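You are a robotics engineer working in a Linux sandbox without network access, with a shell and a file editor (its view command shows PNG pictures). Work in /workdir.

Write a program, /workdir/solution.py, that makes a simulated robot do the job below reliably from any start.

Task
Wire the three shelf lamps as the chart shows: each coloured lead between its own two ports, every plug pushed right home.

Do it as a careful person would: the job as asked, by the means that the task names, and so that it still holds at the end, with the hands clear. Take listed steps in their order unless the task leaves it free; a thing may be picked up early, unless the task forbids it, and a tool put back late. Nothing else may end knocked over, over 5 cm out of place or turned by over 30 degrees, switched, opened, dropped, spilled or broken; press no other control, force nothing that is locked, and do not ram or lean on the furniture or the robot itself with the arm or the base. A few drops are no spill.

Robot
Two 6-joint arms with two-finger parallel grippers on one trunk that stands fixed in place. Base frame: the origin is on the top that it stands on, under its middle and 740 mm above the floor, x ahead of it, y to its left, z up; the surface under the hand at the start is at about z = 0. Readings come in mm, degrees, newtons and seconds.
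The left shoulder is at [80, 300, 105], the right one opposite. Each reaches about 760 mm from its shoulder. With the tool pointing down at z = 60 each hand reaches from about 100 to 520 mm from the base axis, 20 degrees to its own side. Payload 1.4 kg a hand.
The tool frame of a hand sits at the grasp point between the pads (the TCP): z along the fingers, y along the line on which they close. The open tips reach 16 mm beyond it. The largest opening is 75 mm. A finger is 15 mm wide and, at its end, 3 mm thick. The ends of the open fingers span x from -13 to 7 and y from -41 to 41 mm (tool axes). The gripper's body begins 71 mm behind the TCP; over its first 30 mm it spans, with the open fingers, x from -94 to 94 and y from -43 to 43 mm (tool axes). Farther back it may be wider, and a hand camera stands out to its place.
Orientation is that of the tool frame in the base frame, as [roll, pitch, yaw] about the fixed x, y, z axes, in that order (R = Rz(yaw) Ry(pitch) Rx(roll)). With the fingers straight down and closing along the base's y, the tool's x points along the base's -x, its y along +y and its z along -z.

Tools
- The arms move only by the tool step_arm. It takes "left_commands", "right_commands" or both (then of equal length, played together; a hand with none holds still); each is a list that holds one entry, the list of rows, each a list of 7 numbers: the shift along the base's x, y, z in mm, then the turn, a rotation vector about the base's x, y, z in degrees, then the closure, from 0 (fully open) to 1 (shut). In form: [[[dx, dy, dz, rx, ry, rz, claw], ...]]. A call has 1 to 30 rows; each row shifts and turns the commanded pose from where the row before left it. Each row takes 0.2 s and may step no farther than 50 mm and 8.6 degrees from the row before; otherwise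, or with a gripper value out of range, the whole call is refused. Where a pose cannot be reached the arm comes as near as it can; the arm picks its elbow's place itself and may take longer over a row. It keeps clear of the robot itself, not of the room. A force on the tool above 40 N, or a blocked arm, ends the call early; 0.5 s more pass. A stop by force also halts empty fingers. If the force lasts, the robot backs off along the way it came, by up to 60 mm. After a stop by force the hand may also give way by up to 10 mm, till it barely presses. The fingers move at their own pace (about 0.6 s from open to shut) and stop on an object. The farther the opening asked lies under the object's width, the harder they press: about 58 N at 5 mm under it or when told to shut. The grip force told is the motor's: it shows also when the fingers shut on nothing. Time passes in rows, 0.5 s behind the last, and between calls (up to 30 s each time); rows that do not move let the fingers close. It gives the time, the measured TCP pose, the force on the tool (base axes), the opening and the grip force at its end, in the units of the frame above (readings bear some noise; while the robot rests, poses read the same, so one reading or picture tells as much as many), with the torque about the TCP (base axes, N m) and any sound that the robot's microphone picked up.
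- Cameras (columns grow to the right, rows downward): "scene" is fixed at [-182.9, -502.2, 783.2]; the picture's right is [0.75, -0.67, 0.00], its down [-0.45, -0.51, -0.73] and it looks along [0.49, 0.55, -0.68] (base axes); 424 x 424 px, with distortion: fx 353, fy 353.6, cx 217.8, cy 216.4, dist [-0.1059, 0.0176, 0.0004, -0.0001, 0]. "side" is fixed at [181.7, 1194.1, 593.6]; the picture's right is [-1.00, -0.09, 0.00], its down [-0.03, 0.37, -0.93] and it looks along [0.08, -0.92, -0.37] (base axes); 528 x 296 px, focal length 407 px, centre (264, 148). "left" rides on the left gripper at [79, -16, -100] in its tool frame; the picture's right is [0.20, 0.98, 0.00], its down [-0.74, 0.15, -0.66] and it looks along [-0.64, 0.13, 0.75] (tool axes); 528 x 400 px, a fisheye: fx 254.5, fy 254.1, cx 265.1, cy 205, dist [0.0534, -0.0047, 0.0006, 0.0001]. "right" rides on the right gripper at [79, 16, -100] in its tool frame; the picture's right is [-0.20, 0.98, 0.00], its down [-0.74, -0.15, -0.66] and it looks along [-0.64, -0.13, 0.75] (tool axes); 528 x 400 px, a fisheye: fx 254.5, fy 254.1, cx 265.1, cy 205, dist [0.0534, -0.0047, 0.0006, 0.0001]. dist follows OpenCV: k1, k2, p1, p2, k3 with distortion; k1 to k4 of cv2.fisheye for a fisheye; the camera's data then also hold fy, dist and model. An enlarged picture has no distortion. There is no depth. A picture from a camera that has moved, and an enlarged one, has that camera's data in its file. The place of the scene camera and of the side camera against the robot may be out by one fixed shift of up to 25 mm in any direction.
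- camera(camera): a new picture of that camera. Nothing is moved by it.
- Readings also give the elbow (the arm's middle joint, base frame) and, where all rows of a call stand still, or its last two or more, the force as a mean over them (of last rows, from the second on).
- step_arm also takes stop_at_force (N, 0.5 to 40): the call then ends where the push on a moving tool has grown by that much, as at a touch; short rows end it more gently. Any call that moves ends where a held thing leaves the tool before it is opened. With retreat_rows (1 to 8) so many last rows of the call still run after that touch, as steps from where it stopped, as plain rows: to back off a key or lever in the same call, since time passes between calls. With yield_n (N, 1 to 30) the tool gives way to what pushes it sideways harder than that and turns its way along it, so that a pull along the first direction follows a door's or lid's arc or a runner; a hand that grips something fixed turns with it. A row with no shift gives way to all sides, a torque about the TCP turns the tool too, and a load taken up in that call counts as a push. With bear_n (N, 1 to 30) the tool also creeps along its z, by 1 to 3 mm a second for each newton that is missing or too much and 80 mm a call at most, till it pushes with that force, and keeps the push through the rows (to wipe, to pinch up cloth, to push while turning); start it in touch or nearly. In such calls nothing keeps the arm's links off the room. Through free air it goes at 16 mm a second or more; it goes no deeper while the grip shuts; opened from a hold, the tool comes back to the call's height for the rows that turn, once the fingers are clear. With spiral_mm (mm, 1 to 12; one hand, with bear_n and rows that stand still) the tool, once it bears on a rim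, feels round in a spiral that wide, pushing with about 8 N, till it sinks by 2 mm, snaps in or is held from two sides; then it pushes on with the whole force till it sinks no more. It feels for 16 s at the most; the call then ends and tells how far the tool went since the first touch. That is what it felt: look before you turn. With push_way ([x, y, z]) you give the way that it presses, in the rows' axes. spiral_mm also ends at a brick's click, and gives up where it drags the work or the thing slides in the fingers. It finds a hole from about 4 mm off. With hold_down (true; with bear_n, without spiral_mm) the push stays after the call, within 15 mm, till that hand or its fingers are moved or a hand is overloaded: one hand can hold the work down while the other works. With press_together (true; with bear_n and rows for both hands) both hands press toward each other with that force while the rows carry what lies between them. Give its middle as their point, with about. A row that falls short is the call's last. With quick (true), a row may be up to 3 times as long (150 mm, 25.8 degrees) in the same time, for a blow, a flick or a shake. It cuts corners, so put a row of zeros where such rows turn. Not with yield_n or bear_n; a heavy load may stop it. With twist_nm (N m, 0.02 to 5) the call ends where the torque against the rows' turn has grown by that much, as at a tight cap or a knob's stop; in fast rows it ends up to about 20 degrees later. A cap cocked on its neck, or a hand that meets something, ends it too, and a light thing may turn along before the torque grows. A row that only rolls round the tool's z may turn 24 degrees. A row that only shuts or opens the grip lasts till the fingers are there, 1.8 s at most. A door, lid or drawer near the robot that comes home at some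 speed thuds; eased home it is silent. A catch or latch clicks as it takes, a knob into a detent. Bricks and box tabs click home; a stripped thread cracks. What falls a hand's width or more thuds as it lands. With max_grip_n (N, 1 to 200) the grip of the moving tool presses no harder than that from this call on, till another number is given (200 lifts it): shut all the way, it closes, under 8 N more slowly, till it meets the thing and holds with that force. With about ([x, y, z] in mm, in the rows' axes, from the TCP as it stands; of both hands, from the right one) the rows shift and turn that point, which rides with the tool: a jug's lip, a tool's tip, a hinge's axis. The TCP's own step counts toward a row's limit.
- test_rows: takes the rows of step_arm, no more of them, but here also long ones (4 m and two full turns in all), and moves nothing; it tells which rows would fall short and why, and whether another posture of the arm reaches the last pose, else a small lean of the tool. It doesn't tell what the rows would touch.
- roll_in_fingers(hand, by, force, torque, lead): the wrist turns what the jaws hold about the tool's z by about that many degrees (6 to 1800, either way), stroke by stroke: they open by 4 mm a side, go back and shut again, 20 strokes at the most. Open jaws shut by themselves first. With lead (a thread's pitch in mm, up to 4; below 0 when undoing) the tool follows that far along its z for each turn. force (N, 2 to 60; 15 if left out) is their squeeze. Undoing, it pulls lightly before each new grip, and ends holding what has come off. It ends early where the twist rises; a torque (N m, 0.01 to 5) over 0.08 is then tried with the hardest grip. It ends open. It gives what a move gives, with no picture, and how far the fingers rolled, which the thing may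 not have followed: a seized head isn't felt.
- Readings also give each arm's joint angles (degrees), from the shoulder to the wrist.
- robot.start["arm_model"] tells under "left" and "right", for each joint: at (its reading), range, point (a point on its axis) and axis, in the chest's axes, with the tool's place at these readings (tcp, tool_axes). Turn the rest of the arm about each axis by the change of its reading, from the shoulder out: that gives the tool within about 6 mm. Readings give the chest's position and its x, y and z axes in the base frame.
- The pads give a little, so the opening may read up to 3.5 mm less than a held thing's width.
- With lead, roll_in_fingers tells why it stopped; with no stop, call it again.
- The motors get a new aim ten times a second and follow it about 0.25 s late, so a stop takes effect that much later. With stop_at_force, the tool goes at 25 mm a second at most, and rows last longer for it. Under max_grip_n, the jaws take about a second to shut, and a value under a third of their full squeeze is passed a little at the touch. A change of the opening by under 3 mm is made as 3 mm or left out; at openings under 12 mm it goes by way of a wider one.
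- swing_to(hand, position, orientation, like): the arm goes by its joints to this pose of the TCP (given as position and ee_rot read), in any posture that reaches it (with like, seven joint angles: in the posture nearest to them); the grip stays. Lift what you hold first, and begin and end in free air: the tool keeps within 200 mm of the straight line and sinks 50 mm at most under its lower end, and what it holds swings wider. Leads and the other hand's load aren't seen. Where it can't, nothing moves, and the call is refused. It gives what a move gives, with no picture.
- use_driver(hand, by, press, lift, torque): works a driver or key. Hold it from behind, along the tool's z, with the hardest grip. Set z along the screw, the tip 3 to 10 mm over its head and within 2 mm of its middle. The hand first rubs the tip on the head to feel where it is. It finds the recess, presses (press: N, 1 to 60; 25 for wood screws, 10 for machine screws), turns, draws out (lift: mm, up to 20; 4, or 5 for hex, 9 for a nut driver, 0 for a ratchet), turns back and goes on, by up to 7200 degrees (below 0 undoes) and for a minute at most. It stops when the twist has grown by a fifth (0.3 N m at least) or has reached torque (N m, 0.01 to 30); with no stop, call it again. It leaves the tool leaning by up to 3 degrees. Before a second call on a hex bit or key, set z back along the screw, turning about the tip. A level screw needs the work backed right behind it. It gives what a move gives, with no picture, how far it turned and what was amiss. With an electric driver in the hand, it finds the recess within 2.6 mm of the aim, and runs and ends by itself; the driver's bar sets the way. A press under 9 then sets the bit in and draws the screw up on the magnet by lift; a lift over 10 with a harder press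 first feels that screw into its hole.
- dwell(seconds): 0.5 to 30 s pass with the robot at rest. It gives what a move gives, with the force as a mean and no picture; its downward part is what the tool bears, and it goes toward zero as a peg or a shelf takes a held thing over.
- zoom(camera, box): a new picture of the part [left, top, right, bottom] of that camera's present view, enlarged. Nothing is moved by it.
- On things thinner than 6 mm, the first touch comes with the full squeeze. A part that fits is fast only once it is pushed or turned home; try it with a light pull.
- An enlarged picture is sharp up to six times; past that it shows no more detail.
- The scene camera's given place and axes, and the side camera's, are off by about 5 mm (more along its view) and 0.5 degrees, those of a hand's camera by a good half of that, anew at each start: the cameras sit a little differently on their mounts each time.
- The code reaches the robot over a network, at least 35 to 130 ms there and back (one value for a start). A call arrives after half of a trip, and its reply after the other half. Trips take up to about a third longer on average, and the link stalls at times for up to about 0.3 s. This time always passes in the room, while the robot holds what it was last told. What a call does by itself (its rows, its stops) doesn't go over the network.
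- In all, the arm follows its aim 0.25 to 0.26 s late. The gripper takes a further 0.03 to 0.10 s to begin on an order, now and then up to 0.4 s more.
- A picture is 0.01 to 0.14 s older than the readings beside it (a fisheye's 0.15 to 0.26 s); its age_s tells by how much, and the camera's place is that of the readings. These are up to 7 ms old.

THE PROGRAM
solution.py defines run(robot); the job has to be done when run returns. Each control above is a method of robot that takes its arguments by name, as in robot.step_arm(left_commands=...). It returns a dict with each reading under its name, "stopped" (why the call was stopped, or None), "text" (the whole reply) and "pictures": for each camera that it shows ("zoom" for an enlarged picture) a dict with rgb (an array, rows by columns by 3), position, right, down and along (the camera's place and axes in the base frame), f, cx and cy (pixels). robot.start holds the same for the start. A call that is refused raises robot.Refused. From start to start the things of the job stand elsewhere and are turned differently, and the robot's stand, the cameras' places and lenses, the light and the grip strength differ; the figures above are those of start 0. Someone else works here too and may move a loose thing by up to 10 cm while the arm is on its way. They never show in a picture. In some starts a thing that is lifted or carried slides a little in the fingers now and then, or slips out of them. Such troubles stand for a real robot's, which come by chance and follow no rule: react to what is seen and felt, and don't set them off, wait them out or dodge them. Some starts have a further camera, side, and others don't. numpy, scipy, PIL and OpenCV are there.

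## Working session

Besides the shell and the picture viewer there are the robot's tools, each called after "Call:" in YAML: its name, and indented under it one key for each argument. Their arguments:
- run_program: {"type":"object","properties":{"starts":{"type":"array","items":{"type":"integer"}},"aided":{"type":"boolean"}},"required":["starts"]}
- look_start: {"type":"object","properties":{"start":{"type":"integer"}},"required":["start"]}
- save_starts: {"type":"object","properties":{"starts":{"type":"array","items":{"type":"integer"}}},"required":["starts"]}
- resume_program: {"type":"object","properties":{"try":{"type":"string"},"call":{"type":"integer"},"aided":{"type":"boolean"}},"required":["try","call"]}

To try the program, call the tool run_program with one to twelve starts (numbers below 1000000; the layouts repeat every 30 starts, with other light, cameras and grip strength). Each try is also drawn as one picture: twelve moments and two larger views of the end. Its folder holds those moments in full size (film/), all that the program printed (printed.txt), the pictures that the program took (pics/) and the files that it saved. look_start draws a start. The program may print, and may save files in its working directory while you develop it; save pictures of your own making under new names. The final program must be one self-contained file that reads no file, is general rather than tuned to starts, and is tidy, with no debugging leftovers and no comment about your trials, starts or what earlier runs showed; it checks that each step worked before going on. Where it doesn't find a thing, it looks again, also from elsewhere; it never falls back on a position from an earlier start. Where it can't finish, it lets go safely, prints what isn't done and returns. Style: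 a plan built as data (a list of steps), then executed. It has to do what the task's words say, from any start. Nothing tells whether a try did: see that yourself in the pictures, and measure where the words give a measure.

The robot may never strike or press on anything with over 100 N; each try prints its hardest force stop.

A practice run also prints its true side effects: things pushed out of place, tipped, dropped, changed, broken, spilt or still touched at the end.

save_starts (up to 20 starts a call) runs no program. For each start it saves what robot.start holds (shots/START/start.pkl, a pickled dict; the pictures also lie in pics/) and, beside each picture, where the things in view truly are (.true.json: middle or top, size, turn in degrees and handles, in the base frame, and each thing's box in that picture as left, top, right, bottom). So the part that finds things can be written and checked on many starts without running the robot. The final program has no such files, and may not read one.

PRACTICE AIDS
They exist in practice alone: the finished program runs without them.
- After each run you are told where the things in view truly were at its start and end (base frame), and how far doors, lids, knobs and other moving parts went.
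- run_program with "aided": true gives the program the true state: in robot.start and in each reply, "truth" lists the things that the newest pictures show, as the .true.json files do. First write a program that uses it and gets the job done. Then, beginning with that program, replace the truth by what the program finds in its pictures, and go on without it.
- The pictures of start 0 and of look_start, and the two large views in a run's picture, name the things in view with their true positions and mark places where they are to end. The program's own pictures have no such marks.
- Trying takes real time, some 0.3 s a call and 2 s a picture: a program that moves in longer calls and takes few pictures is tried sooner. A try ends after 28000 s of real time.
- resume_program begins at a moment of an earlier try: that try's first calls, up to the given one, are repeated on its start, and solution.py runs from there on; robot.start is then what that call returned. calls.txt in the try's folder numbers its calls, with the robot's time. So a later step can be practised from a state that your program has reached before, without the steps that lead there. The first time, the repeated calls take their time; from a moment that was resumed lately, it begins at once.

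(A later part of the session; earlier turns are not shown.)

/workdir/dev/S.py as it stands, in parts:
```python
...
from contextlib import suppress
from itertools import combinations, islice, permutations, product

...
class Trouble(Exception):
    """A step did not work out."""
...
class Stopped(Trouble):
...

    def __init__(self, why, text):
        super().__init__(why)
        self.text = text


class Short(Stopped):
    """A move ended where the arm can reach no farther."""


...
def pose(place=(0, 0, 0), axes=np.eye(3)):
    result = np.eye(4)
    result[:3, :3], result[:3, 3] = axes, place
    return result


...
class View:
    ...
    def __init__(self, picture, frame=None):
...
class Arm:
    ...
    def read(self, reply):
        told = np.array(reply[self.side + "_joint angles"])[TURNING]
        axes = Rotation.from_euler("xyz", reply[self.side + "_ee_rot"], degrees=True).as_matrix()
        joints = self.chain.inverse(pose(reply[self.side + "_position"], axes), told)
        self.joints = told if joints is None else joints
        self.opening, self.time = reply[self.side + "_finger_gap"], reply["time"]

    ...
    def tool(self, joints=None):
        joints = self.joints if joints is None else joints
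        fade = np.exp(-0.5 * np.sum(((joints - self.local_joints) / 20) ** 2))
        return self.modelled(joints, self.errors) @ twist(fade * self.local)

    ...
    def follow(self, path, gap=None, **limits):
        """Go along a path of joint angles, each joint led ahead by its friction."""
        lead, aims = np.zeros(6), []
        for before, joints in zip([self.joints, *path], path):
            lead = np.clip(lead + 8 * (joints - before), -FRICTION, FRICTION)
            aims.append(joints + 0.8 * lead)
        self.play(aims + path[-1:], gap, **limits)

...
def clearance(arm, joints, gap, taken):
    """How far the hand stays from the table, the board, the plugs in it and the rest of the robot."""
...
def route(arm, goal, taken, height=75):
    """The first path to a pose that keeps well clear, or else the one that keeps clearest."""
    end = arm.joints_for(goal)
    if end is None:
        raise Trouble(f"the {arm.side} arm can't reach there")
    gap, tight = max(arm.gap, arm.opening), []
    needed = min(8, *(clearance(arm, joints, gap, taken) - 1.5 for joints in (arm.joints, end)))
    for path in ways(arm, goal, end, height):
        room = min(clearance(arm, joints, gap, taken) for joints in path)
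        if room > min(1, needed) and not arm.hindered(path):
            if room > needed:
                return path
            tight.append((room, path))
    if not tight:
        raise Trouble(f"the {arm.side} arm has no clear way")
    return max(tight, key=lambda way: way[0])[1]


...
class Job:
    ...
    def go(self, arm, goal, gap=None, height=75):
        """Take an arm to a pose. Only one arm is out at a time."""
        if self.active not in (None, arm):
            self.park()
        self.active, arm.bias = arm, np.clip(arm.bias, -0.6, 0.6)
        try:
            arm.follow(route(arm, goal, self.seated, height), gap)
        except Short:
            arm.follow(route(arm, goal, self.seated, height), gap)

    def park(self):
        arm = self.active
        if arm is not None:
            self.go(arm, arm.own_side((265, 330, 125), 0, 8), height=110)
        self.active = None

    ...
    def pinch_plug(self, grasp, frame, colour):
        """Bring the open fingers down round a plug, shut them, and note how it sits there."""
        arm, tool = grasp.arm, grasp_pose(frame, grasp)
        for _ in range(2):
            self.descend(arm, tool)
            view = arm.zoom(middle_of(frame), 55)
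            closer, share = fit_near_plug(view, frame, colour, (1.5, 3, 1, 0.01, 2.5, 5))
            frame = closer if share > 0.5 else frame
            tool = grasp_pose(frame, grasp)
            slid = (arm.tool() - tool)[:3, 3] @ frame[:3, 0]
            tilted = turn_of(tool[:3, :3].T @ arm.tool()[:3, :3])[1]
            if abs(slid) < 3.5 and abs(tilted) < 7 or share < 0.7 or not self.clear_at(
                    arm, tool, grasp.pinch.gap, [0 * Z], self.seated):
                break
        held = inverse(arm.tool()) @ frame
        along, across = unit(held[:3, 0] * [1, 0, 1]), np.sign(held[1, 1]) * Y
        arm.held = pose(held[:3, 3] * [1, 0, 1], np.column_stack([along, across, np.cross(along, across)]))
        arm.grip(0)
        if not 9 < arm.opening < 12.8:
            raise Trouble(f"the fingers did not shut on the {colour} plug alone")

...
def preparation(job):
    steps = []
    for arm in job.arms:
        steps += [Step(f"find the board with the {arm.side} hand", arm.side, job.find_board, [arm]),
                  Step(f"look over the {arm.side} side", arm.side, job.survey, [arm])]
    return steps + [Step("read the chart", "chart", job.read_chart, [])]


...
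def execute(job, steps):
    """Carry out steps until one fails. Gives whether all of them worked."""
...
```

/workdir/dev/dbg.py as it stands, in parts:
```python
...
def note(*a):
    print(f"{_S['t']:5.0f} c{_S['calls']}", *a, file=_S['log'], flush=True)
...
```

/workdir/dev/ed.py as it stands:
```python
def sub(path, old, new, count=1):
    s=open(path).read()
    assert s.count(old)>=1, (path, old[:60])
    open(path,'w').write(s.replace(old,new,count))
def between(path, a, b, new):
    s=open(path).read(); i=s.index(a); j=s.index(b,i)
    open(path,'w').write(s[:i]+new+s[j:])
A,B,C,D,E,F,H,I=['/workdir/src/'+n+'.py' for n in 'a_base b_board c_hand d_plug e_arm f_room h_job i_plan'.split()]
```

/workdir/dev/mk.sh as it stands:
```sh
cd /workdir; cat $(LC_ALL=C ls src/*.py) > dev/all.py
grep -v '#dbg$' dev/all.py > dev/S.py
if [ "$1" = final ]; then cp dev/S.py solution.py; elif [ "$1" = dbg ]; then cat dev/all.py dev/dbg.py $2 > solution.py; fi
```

Call:
run_program:
  starts: [472733,777804,259826,652977,65998,169199,126270,380461,476102,868713,257374,389286]
  aided: true

```text
start 472733: the program ran to its end; ended at 712 s after 373 calls; force stops 0; side effects: none; picture: runs/036_start472733/film.png
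truly, at the start (base frame, mm): red lead middle [217.0, 132.0, 3.0]; red barrel plug middle [339.0, 110.0, 7.0], turned -122.0 degrees; red barrel plug middle [290.0, 35.0, 7.0], turned -121.0 degrees; blue lead middle [203.0, 256.0, 3.0]; blue barrel plug middle [318.0, 299.0, 7.0], turned -86.0 degrees; blue barrel plug middle [316.0, 222.0, 7.0], turned -86.0 degrees; yellow lead middle [253.0, -274.0, 3.0]; yellow barrel plug middle [375.0, -258.0, 7.0], turned -104.0 degrees; yellow barrel plug middle [353.0, -345.0, 7.0], turned -104.0 degrees; black lead middle [262.0, -135.0, 3.0]; black barrel plug middle [375.0, -87.0, 7.0], turned -89.0 degrees; black barrel plug middle [377.0, -177.0, 7.0], turned -89.0 degrees; orange lead middle [263.0, 5.0, 3.0]; orange barrel plug middle [375.0, 56.0, 7.0], turned -87.0 degrees; orange barrel plug middle [379.0, -34.0, 7.0], turned -87.0 degrees; wiring chart middle [637.0, 90.0, 178.0], turned -90.0 degrees
truly, at the end (base frame, mm): red lead middle [327.0, 278.0, 18.0]; red barrel plug middle [427.0, 360.0, 34.0], turned -90.0 degrees; red barrel plug middle [426.0, 267.0, 33.0], turned -90.0 degrees; blue lead middle [322.0, 130.0, 18.0]; blue barrel plug middle [427.0, 223.0, 34.0], turned -90.0 degrees; blue barrel plug middle [427.0, 25.0, 35.0], turned -90.0 degrees; yellow lead middle [325.0, -128.0, 18.0]; yellow barrel plug middle [427.0, -15.0, 34.0], turned -90.0 degrees; yellow barrel plug middle [426.0, -200.0, 34.0], turned -91.0 degrees; black lead middle [319.0, 34.0, 15.0]; black barrel plug middle [427.0, 125.0, 34.0], turned -90.0 degrees; black barrel plug middle [427.0, -55.0, 33.0], turned -90.0 degrees; orange lead middle [329.0, -188.0, 15.0]; orange barrel plug middle [427.0, -95.0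, 34.0], turned -90.0 degrees; orange barrel plug middle [427.0, -315.0, 34.0], turned -91.0 degrees; wiring chart middle [637.0, 90.0, 178.0], turned -90.0 degrees
All ten plugs are in their ports and right home.

start 777804: the program ran to its end; ended at 720 s after 434 calls; force stops 0; side effects: none; picture: runs/036_start777804/film.png
truly, at the start (base frame, mm): red lead middle [268.0, 11.0, 3.0]; red barrel plug middle [349.0, 103.0, 7.0], turned -63.0 degrees; red barrel plug middle [390.0, 23.0, 7.0], turned -63.0 degrees; blue lead middle [147.0, 137.0, 3.0]; blue barrel plug middle [264.0, 174.0, 7.0], turned -94.0 degrees; blue barrel plug middle [258.0, 84.0, 7.0], turned -94.0 degrees; yellow lead middle [260.0, -343.0, 3.0]; yellow barrel plug middle [379.0, -317.0, 7.0], turned -101.0 degrees; yellow barrel plug middle [366.0, -407.0, 7.0], turned -100.0 degrees; black lead middle [196.0, -263.0, 4.0]; black barrel plug middle [300.0, -196.0, 7.0], turned -78.0 degrees; black barrel plug middle [316.0, -284.0, 7.0], turned -81.0 degrees; orange lead middle [235.0, -167.0, 6.0]; orange barrel plug middle [306.0, -71.0, 7.0], turned -56.0 degrees; orange barrel plug middle [356.0, -145.0, 7.0], turned -57.0 degrees; wiring chart middle [655.0, -119.0, 178.0], turned -90.0 degrees
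truly, at the end (base frame, mm): red lead middle [314.0, 215.0, 17.0]; red barrel plug middle [427.0, 260.0, 34.0], turned -90.0 degrees; red barrel plug middle [427.0, 167.0, 34.0], turned -90.0 degrees; blue lead middle [321.0, 24.0, 16.0]; blue barrel plug middle [427.0, 123.0, 34.0], turned -90.0 degrees; blue barrel plug middle [427.0, -75.0, 34.0], turned -90.0 degrees; yellow lead middle [324.0, -225.0, 17.0]; yellow barrel plug middle [427.0, -115.0, 35.0], turned -90.0 degrees; yellow barrel plug middle [426.0, -300.0, 33.0], turned -90.0 degrees; black lead middle [324.0, -82.0, 16.0]; black barrel plug middle [427.0, 25.0, 34.0], turned -90.0 degrees; black barrel plug middle [427.0, -155.0, 34.0], turned -90.0 degrees; orange lead middle [339.0, -272.0, 19.0]; orange barrel plug middle [427.0, -195.0, 34.0], turned -91.0 degrees; orange barrel plug middle [426.0, -414.0, 33.0], turned -93.0 degrees; wiring chart middle [655.0, -119.0, 178.0], turned -90.0 degrees
All ten plugs are in their ports and right home.

start 259826: the program ran to its end; ended at 735 s after 401 calls; force stops 0; side effects: none; picture: runs/036_start259826/film.png
truly, at the start (base frame, mm): red lead middle [217.0, 186.0, 4.0]; red barrel plug middle [340.0, 179.0, 6.0], turned -113.0 degrees; red barrel plug middle [302.0, 99.0, 7.0], turned -113.0 degrees; blue lead middle [189.0, 290.0, 4.0]; blue barrel plug middle [304.0, 347.0, 6.0], turned -83.0 degrees; blue barrel plug middle [298.0, 264.0, 6.0], turned -77.0 degrees; yellow lead middle [266.0, -190.0, 3.0]; yellow barrel plug middle [381.0, -148.0, 7.0], turned -91.0 degrees; yellow barrel plug middle [379.0, -238.0, 7.0], turned -91.0 degrees; black lead middle [205.0, -146.0, 4.0]; black barrel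 plug middle [318.0, -98.0, 7.0], turned -88.0 degrees; black barrel plug middle [320.0, -187.0, 6.0], turned -88.0 degrees; orange lead middle [269.0, 18.0, 3.0]; orange barrel plug middle [389.0, 41.0, 7.0], turned -101.0 degrees; orange barrel plug middle [373.0, -47.0, 7.0], turned -101.0 degrees; wiring chart middle [636.0, 108.0, 178.0], turned -89.0 degrees
truly, at the end (base frame, mm): red lead middle [362.0, 259.0, 26.0]; red barrel plug middle [427.0, 360.0, 34.0], turned 91.0 degrees; red barrel plug middle [427.0, 267.0, 34.0], turned 90.0 degrees; blue lead middle [322.0, 119.0, 15.0]; blue barrel plug middle [427.0, 223.0, 34.0], turned -90.0 degrees; blue barrel plug middle [427.0, 25.0, 34.0], turned -90.0 degrees; yellow lead middle [324.0, -124.0, 16.0]; yellow barrel plug middle [427.0, -15.0, 34.0], turned -90.0 degrees; yellow barrel plug middle [427.0, -200.0, 34.0], turned -91.0 degrees; black lead middle [322.0, 22.0, 16.0]; black barrel plug middle [427.0, 125.0, 34.0], turned -89.0 degrees; black barrel plug middle [427.0, -55.0, 34.0], turned -90.0 degrees; orange lead middle [342.0, -172.0, 22.0]; orange barrel plug middle [427.0, -95.0, 34.0], turned -90.0 degrees; orange barrel plug middle [427.0, -315.0, 34.0], turned -91.0 degrees; wiring chart middle [636.0, 108.0, 178.0], turned -89.0 degrees
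Could not put a blue plug into splitter in: the blue plug did not go into splitter in.
All ten plugs are in their ports and right home.

start 652977: the program ran to its end; ended at 934 s after 517 calls; force stops 0; side effects: none; picture: runs/036_start652977/film.png
truly, at the start (base frame, mm): red lead middle [255.0, 200.0, 3.0]; red barrel plug middle [361.0, 261.0, 7.0], turned -82.0 degrees; red barrel plug middle [374.0, 172.0, 7.0], turned -82.0 degrees; blue lead middle [274.0, 373.0, 3.0]; blue barrel plug middle [394.0, 395.0, 7.0], turned -101.0 degrees; blue barrel plug middle [377.0, 307.0, 7.0], turned -101.0 degrees; yellow lead middle [248.0, -294.0, 3.0]; yellow barrel plug middle [370.0, -287.0, 7.0], turned -109.0 degrees; yellow barrel plug middle [341.0, -373.0, 7.0], turned -109.0 degrees; black lead middle [157.0, -98.0, 3.0]; black barrel plug middle [273.0, -60.0, 7.0], turned -93.0 degrees; black barrel plug middle [268.0, -150.0, 7.0], turned -93.0 degrees; orange lead middle [264.0, 59.0, 3.0]; orange barrel plug middle [387.0, 56.0, 7.0], turned -113.0 degrees; orange barrel plug middle [351.0, -27.0, 7.0], turned -113.0 degrees; wiring chart middle [638.0, -26.0, 178.0], turned -86.0 degrees
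truly, at the end (base frame, mm): red lead middle [319.0, 292.0, 17.0]; red barrel plug middle [427.0, 360.0, 34.0], turned -90.0 degrees; red barrel plug middle [427.0, 267.0, 34.0], turned -90.0 degrees; blue lead middle [327.0, 145.0, 17.0]; blue barrel plug middle [427.0, 223.0, 34.0], turned -90.0 degrees; blue barrel plug middle [427.0, 25.0, 34.0], turned -91.0 degrees; yellow lead middle [324.0, -122.0, 18.0]; yellow barrel plug middle [427.0, -15.0, 34.0], turned -89.0 degrees; yellow barrel plug middle [427.0, -200.0, 34.0], turned -90.0 degrees; black lead middle [319.0, 37.0, 17.0]; black barrel plug middle [427.0, 125.0, 34.0], turned -90.0 degrees; black barrel plug middle [427.0, -55.0, 34.0], turned -91.0 degrees; orange lead middle [330.0, -186.0, 17.0]; orange barrel plug middle [427.0, -95.0, 34.0], turned -90.0 degrees; orange barrel plug middle [427.0, -315.0, 34.0], turned -91.0 degrees
Could not put a black plug into brass lamp: the fingers did not get down to the lead.
Could not put a black plug into brass lamp: the fingers did not shut on the black plug alone.
Could not put a black plug into splitter 2: the black plug did not go into splitter 2.
All ten plugs are in their ports and right home.

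start 65998: the program ran to its end; ended at 819 s after 466 calls; force stops 0; side effects: none; picture: runs/036_start65998/film.png
truly, at the start (base frame, mm): red lead middle [272.0, 289.0, 3.0]; red barrel plug middle [392.0, 263.0, 7.0], turned -124.0 degrees; red barrel plug middle [342.0, 188.0, 7.0], turned -124.0 degrees; blue lead middle [191.0, 209.0, 3.0]; blue barrel plug middle [254.0, 314.0, 7.0], turned -53.0 degrees; blue barrel plug middle [309.0, 243.0, 7.0], turned -52.0 degrees; yellow lead middle [257.0, -274.0, 3.0]; yellow barrel plug middle [330.0, -176.0, 7.0], turned -59.0 degrees; yellow barrel plug middle [377.0, -253.0, 7.0], turned -59.0 degrees; black lead middle [136.0, -12.0, 4.0]; black barrel plug middle [246.0, 41.0, 6.0], turned -85.0 degrees; black barrel plug middle [253.0, -47.0, 7.0], turned -85.0 degrees; orange lead middle [222.0, 38.0, 3.0]; orange barrel plug middle [329.0, 97.0, 7.0], turned -83.0 degrees; orange barrel plug middle [340.0, 7.0, 7.0], turned -83.0 degrees; wiring chart middle [648.0, 108.0, 178.0], turned -88.0 degrees
truly, at the end (base frame, mm): red lead middle [315.0, 361.0, 16.0]; red barrel plug middle [427.0, 410.0, 34.0], turned -90.0 degrees; red barrel plug middle [427.0, 317.0, 34.0], turned -90.0 degrees; blue lead middle [321.0, 174.0, 15.0]; blue barrel plug middle [427.0, 273.0, 34.0], turned -90.0 degrees; blue barrel plug middle [427.0, 75.0, 34.0], turned -90.0 degrees; yellow lead middle [320.0, -56.0, 17.0]; yellow barrel plug middle [427.0, 35.0, 34.0], turned -90.0 degrees; yellow barrel plug middle [427.0, -150.0, 34.0], turned -90.0 degrees; black lead middle [354.0, 51.0, 23.0]; black barrel plug middle [427.0, -5.0, 34.0], turned -91.0 degrees; black barrel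 plug middle [427.0, 175.0, 34.0], turned -89.0 degrees; orange lead middle [349.0, -112.0, 20.0]; orange barrel plug middle [426.0, -44.0, 34.0], turned -92.0 degrees; orange barrel plug middle [426.0, -264.0, 34.0], turned -94.0 degrees; wiring chart middle [648.0, 108.0, 178.0], turned -88.0 degrees
All ten plugs are in their ports and right home.

start 169199: the program ran to its end; ended at 828 s after 451 calls; force stops 0; side effects: none; picture: runs/036_start169199/film.png
truly, at the start (base frame, mm): red lead middle [216.0, 225.0, 3.0]; red barrel plug middle [338.0, 232.0, 7.0], turned -108.0 degrees; red barrel plug middle [311.0, 147.0, 7.0], turned -108.0 degrees; blue lead middle [205.0, 399.0, 3.0]; blue barrel plug middle [328.0, 395.0, 7.0], turned -113.0 degrees; blue barrel plug middle [292.0, 313.0, 7.0], turned -113.0 degrees; yellow lead middle [267.0, -377.0, 3.0]; yellow barrel plug middle [354.0, -290.0, 7.0], turned -67.0 degrees; yellow barrel plug middle [390.0, -373.0, 7.0], turned -67.0 degrees; black lead middle [274.0, -159.0, 5.0]; black barrel plug middle [395.0, -135.0, 7.0], turned -96.0 degrees; black barrel plug middle [379.0, -221.0, 7.0], turned -101.0 degrees; orange lead middle [228.0, -58.0, 4.0]; orange barrel plug middle [318.0, 35.0, 7.0], turned -63.0 degrees; orange barrel plug middle [340.0, -47.0, 6.0], turned -59.0 degrees; wiring chart middle [631.0, 47.0, 178.0], turned -89.0 degrees
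truly, at the end (base frame, mm): red lead middle [314.0, 312.0, 17.0]; red barrel plug middle [426.0, 360.0, 34.0], turned -90.0 degrees; red barrel plug middle [427.0, 267.0, 34.0], turned -90.0 degrees; blue lead middle [321.0, 125.0, 17.0]; blue barrel plug middle [427.0, 223.0, 35.0], turned -90.0 degrees; blue barrel plug middle [427.0, 25.0, 34.0], turned -90.0 degrees; yellow lead middle [332.0, -106.0, 28.0]; yellow barrel plug middle [427.0, -200.0, 33.0], turned -91.0 degrees; yellow barrel plug middle [427.0, -15.0, 34.0], turned -90.0 degrees; black lead middle [326.0, 18.0, 15.0]; black barrel plug middle [427.0, 125.0, 34.0], turned -90.0 degrees; black barrel plug middle [427.0, -55.0, 34.0], turned -90.0 degrees; orange lead middle [336.0, -178.0, 15.0]; orange barrel plug middle [427.0, -95.0, 34.0], turned -91.0 degrees; orange barrel plug middle [427.0, -314.0, 34.0], turned -92.0 degrees; wiring chart middle [631.0, 47.0, 178.0], turned -89.0 degrees
Could not put a yellow plug into splitter 1: something holds the hand back from splitter 1.
All ten plugs are in their ports and right home.

start 126270: the program ran to its end; ended at 766 s after 1697 calls; force stops 1, the hardest at 40 N; side effects: none; picture: runs/036_start126270/film.png
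truly, at the start (base frame, mm): red lead middle [256.0, 151.0, 3.0]; red barrel plug middle [349.0, 230.0, 7.0], turned -71.0 degrees; red barrel plug middle [378.0, 145.0, 7.0], turned -71.0 degrees; blue lead middle [191.0, 348.0, 3.0]; blue barrel plug middle [313.0, 355.0, 7.0], turned -109.0 degrees; blue barrel plug middle [284.0, 269.0, 7.0], turned -109.0 degrees; yellow lead middle [240.0, -303.0, 3.0]; yellow barrel plug middle [362.0, -291.0, 7.0], turned -106.0 degrees; yellow barrel plug middle [337.0, -378.0, 7.0], turned -106.0 degrees; black lead middle [187.0, 9.0, 4.0]; black barrel plug middle [309.0, -5.0, 7.0], turned -116.0 degrees; black barrel plug middle [267.0, -83.0, 7.0], turned -118.0 degrees; orange lead middle [273.0, -13.0, 3.0]; orange barrel plug middle [389.0, 28.0, 7.0], turned -93.0 degrees; orange barrel plug middle [385.0, -62.0, 7.0], turned -93.0 degrees; wiring chart middle [633.0, -34.0, 178.0], turned -92.0 degrees
truly, at the end (base frame, mm): red lead middle [314.0, 312.0, 17.0]; red barrel plug middle [427.0, 360.0, 33.0], turned -91.0 degrees; red barrel plug middle [427.0, 267.0, 34.0], turned -90.0 degrees; blue lead middle [203.0, 338.0, 3.0]; blue barrel plug middle [313.0, 355.0, 7.0], turned -110.0 degrees; blue barrel plug middle [308.0, 252.0, 7.0], turned -113.0 degrees; yellow lead middle [240.0, -303.0, 3.0]; yellow barrel plug middle [362.0, -291.0, 7.0], turned -106.0 degrees; yellow barrel plug middle [337.0, -378.0, 7.0], turned -106.0 degrees; black lead middle [319.0, 38.0, 19.0]; black barrel plug middle [427.0, -55.0, 34.0], turned 90.0 degrees; black barrel plug middle [427.0, 125.0, 34.0], turned 90.0 degrees; orange lead middle [324.0, -202.0, 15.0]; orange barrel plug middle [427.0, -95.0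, 34.0], turned -90.0 degrees; orange barrel plug middle [427.0, -315.0, 33.0], turned -91.0 degrees
no clear way.
the left arm fell short
Could not check brass lamp: the left arm has no clear way.
the left arm fell short
Could not check splitter 2: the left arm has no clear way.
the left arm fell short
Could not check splitter 2: the left arm has no clear way.
the left arm fell short
Could not check splitter 2: the left arm has no clear way.
the left arm fell short
Could not check splitter 2: the left arm has no clear way.
the left arm fell short
Could not check splitter 2: the left arm has no clear way.
the left arm fell short
Could not check splitter 2: the left arm has no clear way.
the left arm fell short
Could not check splitter 2: the left arm has no clear way.
the left arm fell short
Could not check splitter 2: the left arm has no clear way.
the left arm fell short
Could not check splitter 3: the left arm has no clear way.
the left arm fell short
Could not check splitter 3: the left arm has no clear way.
the left arm fell short
Could not check splitter 3: the left arm has no clear way.
the left arm fell short
Could not check splitter 3: the left arm has no clear way.
the left arm fell short
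Could not check splitter 3: the left arm has no clear way.
the left arm fell short
Could not check splitter 3: the left arm has no clear way.
the left arm fell short
Could not check splitter 3: the left arm has no clear way.
the left arm fell short
Could not check splitter 3: the left arm has no clear way.
the left arm fell short
Could not check green lamp: the left arm has no clear way.
the left arm fell short
Could not check green lamp: the left arm has no clear way.
the left arm fell short
Could not check green lamp: the left arm has no clear way.
the left arm fell short
Could not check green lamp: the left arm has no clear way.
the left arm fell short
Could not check green lamp: the left arm has no clear way.
the left arm fell short
Could not check green lamp: the left arm has no clear way.
the left arm fell short
Could not check green lamp: the left arm has no clear way.
the left arm fell short
Could not check green lamp: the left arm has no clear way.
the left arm fell short
Could not take the hands away: the left arm has no clear way.
the left arm fell short
Could not take the hands away: the left arm has no clear way.
the left arm fell short
Could not take the hands away: the left arm has no clear way.
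the left arm fell short
Not done: power out, dimmer in, dimmer out, brass lamp, splitter in, splitter 1, splitter 2, splitter 3, white lamp, green lamp.

start 380461: the program ran to its end; ended at 803 s after 459 calls; force stops 0; side effects: none; picture: runs/036_start380461/film.png
truly, at the start (base frame, mm): red lead middle [243.0, 54.0, 3.0]; red barrel plug middle [342.0, 126.0, 7.0], turned -75.0 degrees; red barrel plug middle [364.0, 39.0, 7.0], turned -75.0 degrees; blue lead middle [159.0, 139.0, 3.0]; blue barrel plug middle [234.0, 236.0, 7.0], turned -59.0 degrees; blue barrel plug middle [280.0, 159.0, 7.0], turned -59.0 degrees; yellow lead middle [270.0, -404.0, 3.0]; yellow barrel plug middle [382.0, -354.0, 7.0], turned -88.0 degrees; yellow barrel plug middle [386.0, -444.0, 7.0], turned -88.0 degrees; black lead middle [234.0, -129.0, 4.0]; black barrel plug middle [351.0, -92.0, 6.0], turned -94.0 degrees; black barrel plug middle [345.0, -182.0, 6.0], turned -94.0 degrees; orange lead middle [222.0, -61.0, 3.0]; orange barrel plug middle [344.0, -45.0, 7.0], turned -104.0 degrees; orange barrel plug middle [322.0, -132.0, 7.0], turned -104.0 degrees; wiring chart middle [643.0, -82.0, 178.0], turned -86.0 degrees
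truly, at the end (base frame, mm): red lead middle [314.0, 214.0, 17.0]; red barrel plug middle [427.0, 260.0, 34.0], turned -90.0 degrees; red barrel plug middle [427.0, 167.0, 34.0], turned -90.0 degrees; blue lead middle [321.0, 23.0, 17.0]; blue barrel plug middle [427.0, 123.0, 34.0], turned -90.0 degrees; blue barrel plug middle [427.0, -75.0, 34.0], turned -90.0 degrees; yellow lead middle [333.0, -234.0, 26.0]; yellow barrel plug middle [427.0, -115.0, 34.0], turned -90.0 degrees; yellow barrel plug middle [427.0, -300.0, 34.0], turned -93.0 degrees; black lead middle [356.0, -104.0, 24.0]; black barrel plug middle [427.0, 24.0, 34.0], turned 93.0 degrees; black barrel plug middle [427.0, -155.0, 34.0], turned 88.0 degrees; orange lead middle [337.0, -276.0, 20.0]; orange barrel plug middle [427.0, -195.0, 34.0], turned -91.0 degrees; orange barrel plug middle [426.0, -414.0, 35.0], turned -92.0 degrees; wiring chart middle [643.0, -82.0, 178.0], turned -86.0 degrees
All ten plugs are in their ports and right home.

start 476102: the program ran to its end; ended at 866 s after 480 calls; force stops 0; side effects: none; picture: runs/036_start476102/film.png
truly, at the start (base frame, mm): red lead middle [181.0, 136.0, 4.0]; red barrel plug middle [274.0, 205.0, 7.0], turned -78.0 degrees; red barrel plug middle [308.0, 128.0, 6.0], turned -77.0 degrees; blue lead middle [225.0, 477.0, 3.0]; blue barrel plug middle [339.0, 523.0, 7.0], turned -89.0 degrees; blue barrel plug middle [340.0, 433.0, 7.0], turned -89.0 degrees; yellow lead middle [121.0, -99.0, 3.0]; yellow barrel plug middle [238.0, -63.0, 7.0], turned -94.0 degrees; yellow barrel plug middle [231.0, -152.0, 7.0], turned -94.0 degrees; black lead middle [249.0, -40.0, 3.0]; black barrel plug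 middle [371.0, -46.0, 7.0], turned -114.0 degrees; black barrel plug middle [334.0, -128.0, 7.0], turned -114.0 degrees; orange lead middle [230.0, 131.0, 3.0]; orange barrel plug middle [348.0, 153.0, 7.0], turned -99.0 degrees; orange barrel plug middle [335.0, 64.0, 7.0], turned -99.0 degrees; wiring chart middle [649.0, 116.0, 178.0], turned -91.0 degrees
truly, at the end (base frame, mm): red lead middle [315.0, 407.0, 16.0]; red barrel plug middle [427.0, 460.0, 34.0], turned -90.0 degrees; red barrel plug middle [427.0, 367.0, 34.0], turned -90.0 degrees; blue lead middle [321.0, 223.0, 16.0]; blue barrel plug middle [427.0, 323.0, 34.0], turned -90.0 degrees; blue barrel plug middle [427.0, 125.0, 34.0], turned -90.0 degrees; yellow lead middle [330.0, -33.0, 18.0]; yellow barrel plug middle [427.0, 85.0, 34.0], turned -90.0 degrees; yellow barrel plug middle [427.0, -100.0, 34.0], turned -90.0 degrees; black lead middle [332.0, 103.0, 20.0]; black barrel plug middle [427.0, 225.0, 34.0], turned -89.0 degrees; black barrel plug middle [427.0, 45.0, 34.0], turned -90.0 degrees; orange lead middle [330.0, -87.0, 17.0]; orange barrel plug middle [427.0, 5.0, 34.0], turned -90.0 degrees; orange barrel plug middle [427.0, -215.0, 34.0], turned -91.0 degrees; wiring chart middle [649.0, 116.0, 178.0], turned -91.0 degrees
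Could not put a orange plug into green lamp: something holds the hand back from green lamp.
Could not put a red plug into dimmer in: the fingers did not get down to the lead.
All ten plugs are in their ports and right home.

start 868713: the program ran to its end; ended at 719 s after 406 calls; force stops 0; side effects: none; picture: runs/036_start868713/film.png
truly, at the start (base frame, mm): red lead middle [182.0, 2.0, 3.0]; red barrel plug middle [244.0, 108.0, 7.0], turned -52.0 degrees; red barrel plug middle [299.0, 37.0, 7.0], turned -52.0 degrees; blue lead middle [194.0, 309.0, 3.0]; blue barrel plug middle [284.0, 392.0, 7.0], turned -69.0 degrees; blue barrel plug middle [316.0, 308.0, 7.0], turned -69.0 degrees; yellow lead middle [215.0, -366.0, 3.0]; yellow barrel plug middle [309.0, -287.0, 7.0], turned -72.0 degrees; yellow barrel plug middle [337.0, -373.0, 7.0], turned -72.0 degrees; black lead middle [238.0, -217.0, 3.0]; black barrel plug middle [333.0, -140.0, 7.0], turned -72.0 degrees; black barrel plug middle [360.0, -226.0, 7.0], turned -72.0 degrees; orange lead middle [267.0, -31.0, 6.0]; orange barrel plug middle [374.0, 30.0, 7.0], turned -85.0 degrees; orange barrel plug middle [382.0, -59.0, 7.0], turned -85.0 degrees; wiring chart middle [638.0, 67.0, 178.0], turned -86.0 degrees
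truly, at the end (base frame, mm): red lead middle [314.0, 316.0, 17.0]; red barrel plug middle [427.0, 360.0, 34.0], turned -90.0 degrees; red barrel plug middle [427.0, 267.0, 34.0], turned -90.0 degrees; blue lead middle [322.0, 125.0, 15.0]; blue barrel plug middle [427.0, 223.0, 34.0], turned -90.0 degrees; blue barrel plug middle [427.0, 25.0, 34.0], turned -90.0 degrees; yellow lead middle [320.0, -106.0, 17.0]; yellow barrel plug middle [427.0, -15.0, 34.0], turned -90.0 degrees; yellow barrel plug middle [427.0, -200.0, 34.0], turned -90.0 degrees; black lead middle [320.0, 23.0, 16.0]; black barrel plug middle [427.0, 125.0, 34.0], turned -90.0 degrees; black barrel plug middle [427.0, -55.0, 34.0], turned -90.0 degrees; orange lead middle [330.0, -183.0, 18.0]; orange barrel plug middle [426.0, -94.0, 34.0], turned -92.0 degrees; orange barrel plug middle [427.0, -314.0, 34.0], turned -93.0 degrees; wiring chart middle [638.0, 67.0, 178.0], turned -86.0 degrees
All ten plugs are in their ports and right home.

start 257374: the program ran to its end; ended at 688 s after 383 calls; force stops 0; side effects: none; picture: runs/036_start257374/film.png
truly, at the start (base frame, mm): red lead middle [188.0, 192.0, 4.0]; red barrel plug middle [311.0, 194.0, 7.0], turned -111.0 degrees; red barrel plug middle [278.0, 110.0, 7.0], turned -111.0 degrees; blue lead middle [233.0, 412.0, 3.0]; blue barrel plug middle [356.0, 410.0, 7.0], turned -113.0 degrees; blue barrel plug middle [321.0, 327.0, 7.0], turned -113.0 degrees; yellow lead middle [227.0, -285.0, 3.0]; yellow barrel plug middle [345.0, -255.0, 7.0], turned -97.0 degrees; yellow barrel plug middle [334.0, -344.0, 7.0], turned -97.0 degrees; black lead middle [240.0, -150.0, 3.0]; black barrel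 plug middle [339.0, -78.0, 7.0], turned -75.0 degrees; black barrel plug middle [362.0, -165.0, 7.0], turned -75.0 degrees; orange lead middle [267.0, 88.0, 3.0]; orange barrel plug middle [390.0, 87.0, 7.0], turned -112.0 degrees; orange barrel plug middle [356.0, 4.0, 7.0], turned -112.0 degrees; wiring chart middle [637.0, -66.0, 178.0], turned -91.0 degrees
truly, at the end (base frame, mm): red lead middle [315.0, 311.0, 16.0]; red barrel plug middle [427.0, 360.0, 34.0], turned -90.0 degrees; red barrel plug middle [427.0, 267.0, 34.0], turned -90.0 degrees; blue lead middle [321.0, 124.0, 16.0]; blue barrel plug middle [427.0, 223.0, 34.0], turned -90.0 degrees; blue barrel plug middle [427.0, 25.0, 34.0], turned -90.0 degrees; yellow lead middle [320.0, -108.0, 16.0]; yellow barrel plug middle [427.0, -15.0, 34.0], turned -90.0 degrees; yellow barrel plug middle [427.0, -200.0, 34.0], turned -90.0 degrees; black lead middle [319.0, 35.0, 16.0]; black barrel plug middle [427.0, 125.0, 34.0], turned -90.0 degrees; black barrel plug middle [427.0, -55.0, 34.0], turned -90.0 degrees; orange lead middle [324.0, -205.0, 17.0]; orange barrel plug middle [427.0, -95.0, 34.0], turned -90.0 degrees; orange barrel plug middle [427.0, -315.0, 34.0], turned -90.0 degrees; wiring chart middle [637.0, -66.0, 178.0], turned -91.0 degrees
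All ten plugs are in their ports and right home.

start 389286: the program ran to its end; ended at 665 s after 363 calls; force stops 0; side effects: none; picture: runs/036_start389286/film.png
truly, at the start (base frame, mm): red lead middle [216.0, 214.0, 4.0]; red barrel plug middle [308.0, 295.0, 7.0], turned -70.0 degrees; red barrel plug middle [339.0, 211.0, 6.0], turned -71.0 degrees; blue lead middle [254.0, 394.0, 3.0]; blue barrel plug middle [345.0, 476.0, 7.0], turned -70.0 degrees; blue barrel plug middle [376.0, 391.0, 7.0], turned -70.0 degrees; yellow lead middle [162.0, -44.0, 3.0]; yellow barrel plug middle [283.0, -25.0, 7.0], turned -103.0 degrees; yellow barrel plug middle [263.0, -113.0, 7.0], turned -103.0 degrees; black lead middle [243.0, -68.0, 5.0]; black barrel plug middle [352.0, -24.0, 7.0], turned -87.0 degrees; black barrel plug middle [357.0, -113.0, 7.0], turned -87.0 degrees; orange lead middle [273.0, 162.0, 3.0]; orange barrel plug middle [396.0, 166.0, 7.0], turned -109.0 degrees; orange barrel plug middle [364.0, 82.0, 7.0], turned -109.0 degrees; wiring chart middle [647.0, 167.0, 178.0], turned -92.0 degrees
truly, at the end (base frame, mm): red lead middle [315.0, 409.0, 16.0]; red barrel plug middle [427.0, 460.0, 34.0], turned -90.0 degrees; red barrel plug middle [427.0, 367.0, 34.0], turned -90.0 degrees; blue lead middle [321.0, 226.0, 16.0]; blue barrel plug middle [427.0, 323.0, 34.0], turned -90.0 degrees; blue barrel plug middle [427.0, 125.0, 34.0], turned -90.0 degrees; yellow lead middle [320.0, -5.0, 17.0]; yellow barrel plug middle [427.0, 85.0, 34.0], turned -90.0 degrees; yellow barrel plug middle [427.0, -100.0, 34.0], turned -90.0 degrees; black lead middle [321.0, 129.0, 14.0]; black barrel plug middle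 [427.0, 225.0, 34.0], turned -90.0 degrees; black barrel plug middle [427.0, 45.0, 34.0], turned -90.0 degrees; orange lead middle [325.0, -99.0, 17.0]; orange barrel plug middle [427.0, 5.0, 34.0], turned -90.0 degrees; orange barrel plug middle [427.0, -215.0, 34.0], turned -91.0 degrees; wiring chart middle [647.0, 167.0, 178.0], turned -92.0 degrees
All ten plugs are in their ports and right home.
```

```bash
cd /workdir; n=$(grep -n "!!" runs/036_start126270/log.txt | head -1 | cut -d: -f1); sed -n "$((n-45)),$((n+40))p" runs/036_start126270/log.txt | sed 's/np.float64//g' | cut -c1-330
```

```text
  346 c214   hover [ 0.6 -1.8  0.   0.  -0.   0.7] 0.81
  352 c217   down [ 0.8 -0.9  0.2]
  352 c218     pic 073g
  352 c218   between [ 3.9 -0.2 -0.3 -0.   0.5  2.3] 0.93
  354 c219   shut 11.4
  355 c221     pic 074h
  355 c221   hold [-2.1 -0.4  1.1 -0.  -1.1 -0.5] 1.0 0
  360 c224   fix [-0.9 -0.5  0.2 -0.1  0.3 -0.1] 0.73 3
  360 c224     pic 075w
  360 c225     pic 076h
  360 c225   hold [ 0.1 -0.1 -0.1 -0.   0.1 -0. ] 0.63 0
  364 c226   line [0.7 0.1 3. ]
  366 c227   line [-4.  -1.4  0.6]
  369 c228   line [-2.5  1.1  1.3]
  372 c229   line [-1.6  0.8  1.8]
  374 c230   line [-2.6  0.1  0. ]
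  377 c231   touch [-2.  -2.  -0.5]
  379 c232     ~ r [-14.6 -82.5  46.4] F [-25.3, -2.5, -1.2] ['heard: snap']
  381 c233   pressed [  2.  -80.   33.3] True 0 24
  384 c235 == put a blue plug into splitter in
  389 c238   fix [ 0.4 -1.2  0.4 -0.7 -0.  -0.3] 0.9 0
  389 c238     pic 077w
  389 c239     pic 078c
  389 c239   seen blu[-115.4  326.4]-18/0.90
  389 c240     pic 079t
  389 c240   top [-144.2  240. ] -18 0.78 545 780
  389 c240   pinch Pinch(along=16, gap=18, tips=2.5, side=-16) 14.5 58.2
  389 c241     test 1 every row is in reach
  389 c242     test 1 every row is in reach
  389 c242   grasp ('left', (Pinch(along=16, gap=18, tips=2.5, side=-16), 35, 0, True))
  389 c243     test 1 every row is in reach
  389 c244     test 1 every row is in reach
  389 c245     test 11 every row is in reach
  393 c247   fix [-1.5 -2.9  0.2 -0.5  0.4  0.2] 0.8 0
  393 c247     pic 080w
  393 c248     pic 081v
  393 c248   hover [-4.8 -0.8 -0.   0.  -0.  -0.3] 0.83
  404 c252   down [ 2.2 -0.1  1.3]
  405 c254     pic 082b
  410 c256   down [-0.1  0.   0. ]
  411 c258     pic 083b
  416 c261   down [0.1 0.9 0.7]
  416 c262     pic 084g
  416 c262   between [ 2.2 -3.2 -2.1  0.   1.7 -6.4] 0.97
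  418 c263     ~ l [-168.4  232.5   26.9] F [-1.2, -0.8, 3.6] ['stopped in row 2 (left hand): the force on the tool passed its limit at 40 N (the readings are from after the stop); the commanded pose is now the measured one']
  418 c263 !! the left arm was stopped (stopped in row 2 (left hand): the force on the tool passed its limit at 40 N (the readings are from after the stop); the commanded pose is now the measured one)
  420 c265     ~ l [-172.7  232.8   52.2] F [0.9, -0.6, -5.2] ["left hand out of reach, approached as far as the arm can: row 3 (row 3: the arm would meet the robot's body; short by 8.0 mm and 0.0 degrees)"]
  420 c265 plan splitter 1 white lamp splitter in dimmer out
  420 c265 == put a yellow plug into splitter 1
  420 c266     test 9 left hand would fall short: row 1, 2, 3, 4, 5, 6, 7, 8 (row 1: the arm would meet the robot's body; short by 19.0 mm and 0.0 degrees; another posture 
  420 c267     test 10 left hand would fall short: row 1, 2, 3, 4, 5, 6, 7, 8, 9 (row 1: the arm would meet the robot's body; short by 19.0 mm and 0.0 degrees; another postu
  420 c268     test 9 left hand would fall short: row 1, 2, 3, 4, 5, 6, 7, 8 (row 1: the arm would meet the robot's body; short by 19.0 mm and 0.0 degrees; another posture 
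  420 c269     test 10 left hand would fall short: row 1, 2, 3, 4, 5, 6, 7, 8, 9 (row 1: the arm would meet the robot's body; short by 19.0 mm and 0.0 degrees; another postu
  420 c270     test 11 left hand would fall short: row 1, 2, 3, 4, 5, 6, 7, 8, 9, 10 (row 1: the arm would meet the robot's body; short by 18.0 mm and 0.0 degrees; another p
  420 c271     test 11 left hand would fall short: row 1, 2, 3, 4, 5, 6, 7, 8, 9, 10 (row 1: the arm would meet the robot's body; short by 18.0 mm and 0.0 degrees; another p
  420 c272     test 11 left hand would fall short: row 1, 2, 3, 4, 5, 6, 7, 8, 9, 10 (row 1: the arm would meet the robot's body; short by 18.0 mm and 0.0 degrees; another p
  420 c273     test 11 left hand would fall short: row 1, 2, 3, 4, 5, 6, 7, 8, 9, 10 (row 1: the arm would meet the robot's body; short by 18.0 mm and 0.0 degrees; another p
  420 c274     test 14 left hand would fall short: row 1, 2, 3, 4, 5, 6, 7, 8, 9, 10, 11 (row 1: the arm would meet the robot's body; short by 20.0 mm and 0.0 degrees; anoth
  420 c275     test 14 left hand would fall short: row 1, 2, 3, 4, 5, 6 (row 1: the arm would meet the robot's body; short by 20.0 mm and 0.0 degrees; another posture of the
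  420 c276     test 14 left hand would fall short: row 1, 2, 3, 4, 5, 6, 7, 8, 9, 10, 11 (row 1: the arm would meet the robot's body; short by 20.0 mm and 0.0 degrees; anoth
  420 c277     test 14 left hand would fall short: row 1, 2, 3, 4, 5, 6 (row 1: the arm would meet the robot's body; short by 20.0 mm and 0.0 degrees; another posture of the
  420 c278     test 8 left hand would fall short: row 1, 2, 3, 4, 5, 6, 7 (row 1: the arm would meet the robot's body; short by 14.0 mm and 0.0 degrees; another posture of 
  420 c279     test 10 left hand would fall short: row 1, 2, 3, 4, 5, 6, 7, 8, 9 (row 1: the arm would meet the robot's body; short by 14.0 mm and 0.0 degrees; another postu
  420 c280     test 9 left hand would fall short: row 1, 2, 3, 4, 5, 6, 7, 8 (row 1: the arm would meet the robot's body; short by 19.0 mm and 0.0 degrees; another posture 
  420 c281     test 10 left hand would fall short: row 1, 2, 3, 4, 5, 6, 7, 8, 9 (row 1: the arm would meet the robot's body; short by 19.0 mm and 0.0 degrees; another postu
  420 c281 !! the left arm has no clear way
  423 c283     ~ l [-173.9  232.9   52. ] F [1.2, 0.6, -3.3] ["left hand out of reach, approached as far as the arm can: row 1 (row 1: the arm would meet the robot's body; short by 19.0 mm and 0.0 degrees)"]
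  423 c283 plan splitter in dimmer out splitter 1 white lamp
  423 c283 == put a blue plug into splitter in
  423 c284     test 11 left hand would fall short: row 1, 2, 3 (row 1: the arm would meet the robot's body; short by 16.0 mm and 0.0 degrees; another posture of the arm reac
  423 c285     test 15 left hand would fall short: row 1, 2, 3 (row 1: the arm would meet the robot's body; short by 16.0 mm and 0.0 degrees; another posture of the arm reac
  423 c286     test 11 left hand would fall short: row 1, 2, 3 (row 1: the arm would meet the robot's body; short by 16.0 mm and 0.0 degrees; another posture of the arm reac
  423 c287     test 15 left hand would fall short: row 1, 2, 3 (row 1: the arm would meet the robot's body; short by 16.0 mm and 0.0 degrees; another posture of the arm reac
  423 c288     test 13 left hand would fall short: row 1, 2, 3, 4 (row 1: the arm would meet the robot's body; short by 20.0 mm and 0.0 degrees; another posture of the arm r
  423 c289     test 17 left hand would fall short: row 1, 2 (row 1: the arm would meet the robot's body; short by 20.0 mm and 0.0 degrees; another posture of the arm reaches
  423 c290     test 13 left hand would fall short: row 1, 2, 3, 4 (row 1: the arm would meet the robot's body; short by 20.0 mm and 0.0 degrees; another posture of the arm r
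  423 c291     test 17 left hand would fall short: row 1, 2 (row 1: the arm would meet the robot's body; short by 20.0 mm and 0.0 degrees; another posture of the arm reaches
  423 c292     test 9 left hand would fall short: row 1 (row 1: the arm would meet the robot's body; short by 18.0 mm and 0.0 degrees; another posture of the arm reaches th
  423 c293     test 13 left hand would fall short: row 1 (row 1: the arm would meet the robot's body; short by 18.0 mm and 0.0 degrees; another posture of the arm reaches th
  423 c294     test 12 left hand would fall short: row 1, 2, 3 (row 1: the arm would meet the robot's body; short by 16.0 mm and 0.0 degrees; another posture of the arm reac
  423 c295     test 15 left hand would fall short: row 1, 2, 3 (row 1: the arm would meet the robot's body; short by 16.0 mm and 0.0 degrees; another posture of the arm reac
  423 c295 !! the left arm has no clear way
  427 c297     ~ l [-173.8  233.3   52.4] F [0.3, -0.1, -3.0] ["left hand out of reach, approached as far as the arm can: row 1 (row 1: the arm would meet the robot's body; short by 18.0 mm and 1.0 degrees)"]
  427 c297 plan splitter 1 white lamp splitter in dimmer out
  427 c297 == put a yellow plug into splitter 1
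  427 c298     test 9 left hand would fall short: row 1, 2, 3, 4, 5, 6, 7, 8 (row 1: the arm would meet the robot's body; short by 19.0 mm and 0.0 degrees; another posture 
```

View /workdir/runs/036_start126270/film.png

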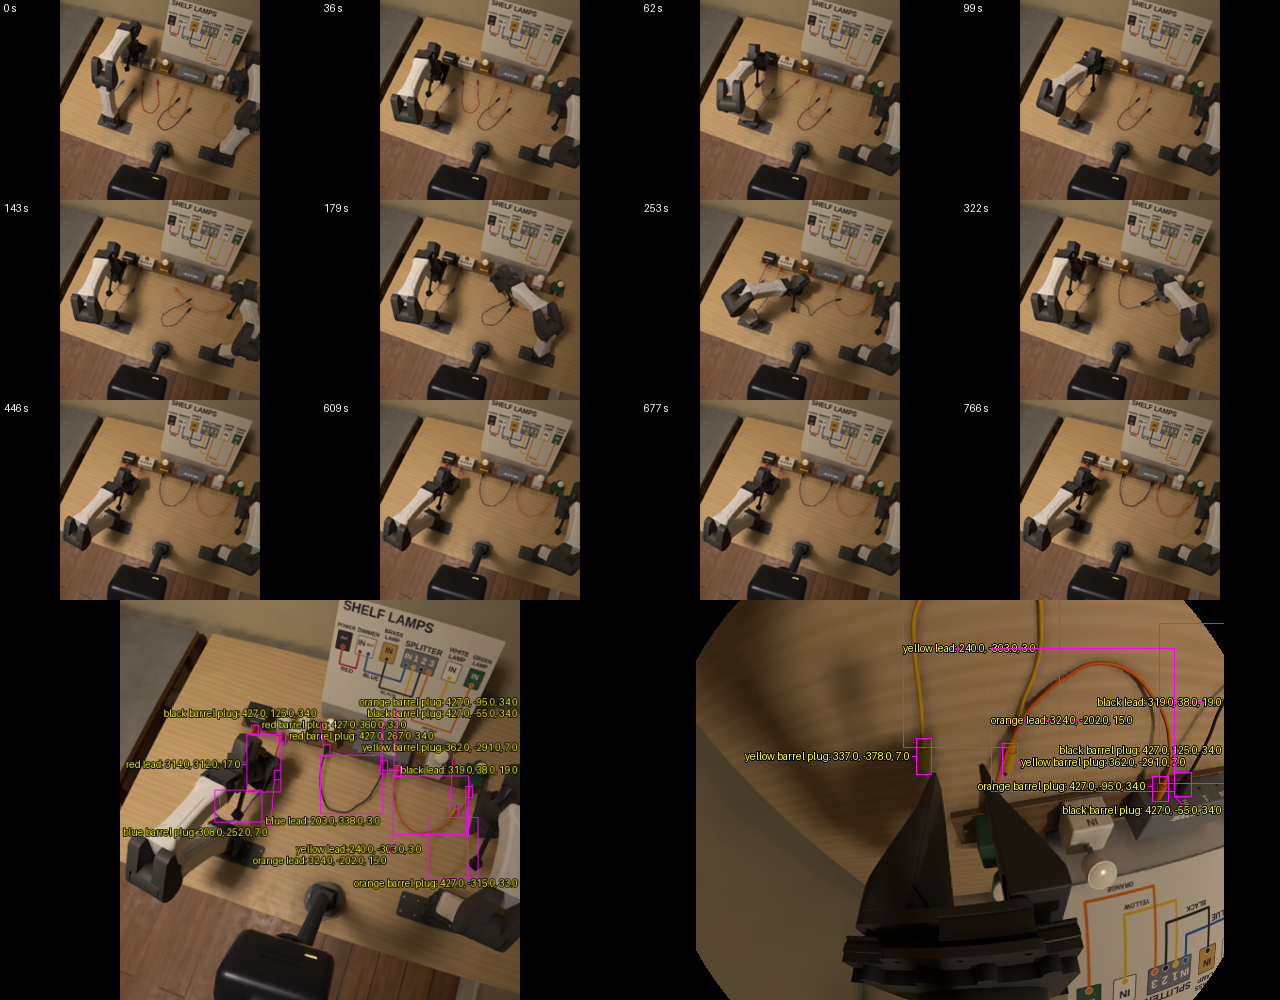

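```bash
cd /workdir/dev && cat > e76.py <<'EOF'
from ed import *
sub(A,"from itertools import combinations, islice, permutations, product","from itertools import combinations, islice, permutations, product, takewhile")
sub(A,"def __init__(self, why, text):","def __init__(self, why, text=\"\"):")
sub(A,'"""A move ended where the arm can reach no farther."""','"""The arm can get no farther on its way."""')
sub(F,'raise Trouble(f"the {arm.side} arm has no clear way")','raise Short(f"the {arm.side} arm has no clear way")')
s=open(F).read()
s+='''

def way_back(arm, taken):
    """A short path out of a tight posture toward the one in which the arm began, as far as it keeps clear."""
    gap, change = max(arm.gap, arm.opening), arm.chain.rest - arm.joints
    needed = min(8, clearance(arm, arm.joints, gap, taken) - 1.5)
    steps = max(5, np.abs(change).max() / 4, np.linalg.norm((arm.tool(arm.chain.rest) - arm.tool())[:3, 3]) / 10)
    path = (arm.joints + change * k / steps for k in range(1, 6))
    return list(takewhile(lambda joints: clearance(arm, joints, gap, taken) > needed, path))
'''
open(F,'w').write(s)
between(H,"        try:\n            arm.follow(route(arm, goal, self.seated, height), gap)\n        except Short:","    def park(self)",
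"""        for _ in range(2):
            with suppress(Short):
                return arm.follow(route(arm, goal, self.seated, height), gap)
            note("  way back", len(way_back(arm, self.seated)))  #dbg
            with suppress(Short):
                arm.follow(way_back(arm, self.seated))
        return arm.follow(route(arm, goal, self.seated, height), gap)

""")
EOF
python e76.py; cd ..; cat > dev/b3.py <<'EOF'
def body(job):
    job.seated = {"power out", "dimmer in", "brass lamp", "splitter 2", "splitter 3", "green lamp"}
    job.arms[0].stand = pose((-440.5, -25, 0)); job.active = job.arms[0]; job.arms[0].gap = 24
    job.park()
    job.arms[0].stand = pose((-450, 0, 0))
    for step in preparation(job)[:-1]:
        any(execute(job, [step]) for _ in range(3))
EOF
for r in runs/035* runs/036*; do echo $r $(grep -c "fell short\|out of reach" $r/log.txt) $(grep -c "no clear way" $r/log.txt); done
```

```text
runs/035_start266107 0 0
runs/035_start367449 0 0
runs/035_start43520 0 0
runs/035_start536059 0 0
runs/035_start627335 0 0
runs/035_start655964 0 0
runs/035_start693731 0 0
runs/035_start742333 0 0
runs/035_start744188 0 0
runs/035_start796690 0 0
runs/035_start841102 0 0
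runs/035_start842232 0 0
runs/036_start126270 83 82
runs/036_start169199 0 0
runs/036_start257374 0 0
runs/036_start259826 0 0
runs/036_start380461 0 0
runs/036_start389286 0 0
runs/036_start472733 0 0
runs/036_start476102 0 0
runs/036_start652977 0 0
runs/036_start65998 0 0
runs/036_start777804 0 0
runs/036_start868713 0 0
```

Call:
save_starts:
  starts: [126270]

```text
shots/126270: start.pkl, pics/000_scene.true.json, pics/000_right.true.json, pics/000_left.true.json, pics/000_side.true.json
```

```bash
cd /workdir && python dev/mkres.py 126270 dev/b3.py && sh dev/mk.sh dbg dev/res.py && sed -n 280,285p runs/036_start126270/calls.txt
```

```text
280 421.3 s test_rows
281 421.3 s test_rows
282 422.7 s step_arm
283 423.4 s step_arm
284 423.6 s test_rows
285 423.6 s test_rows
```

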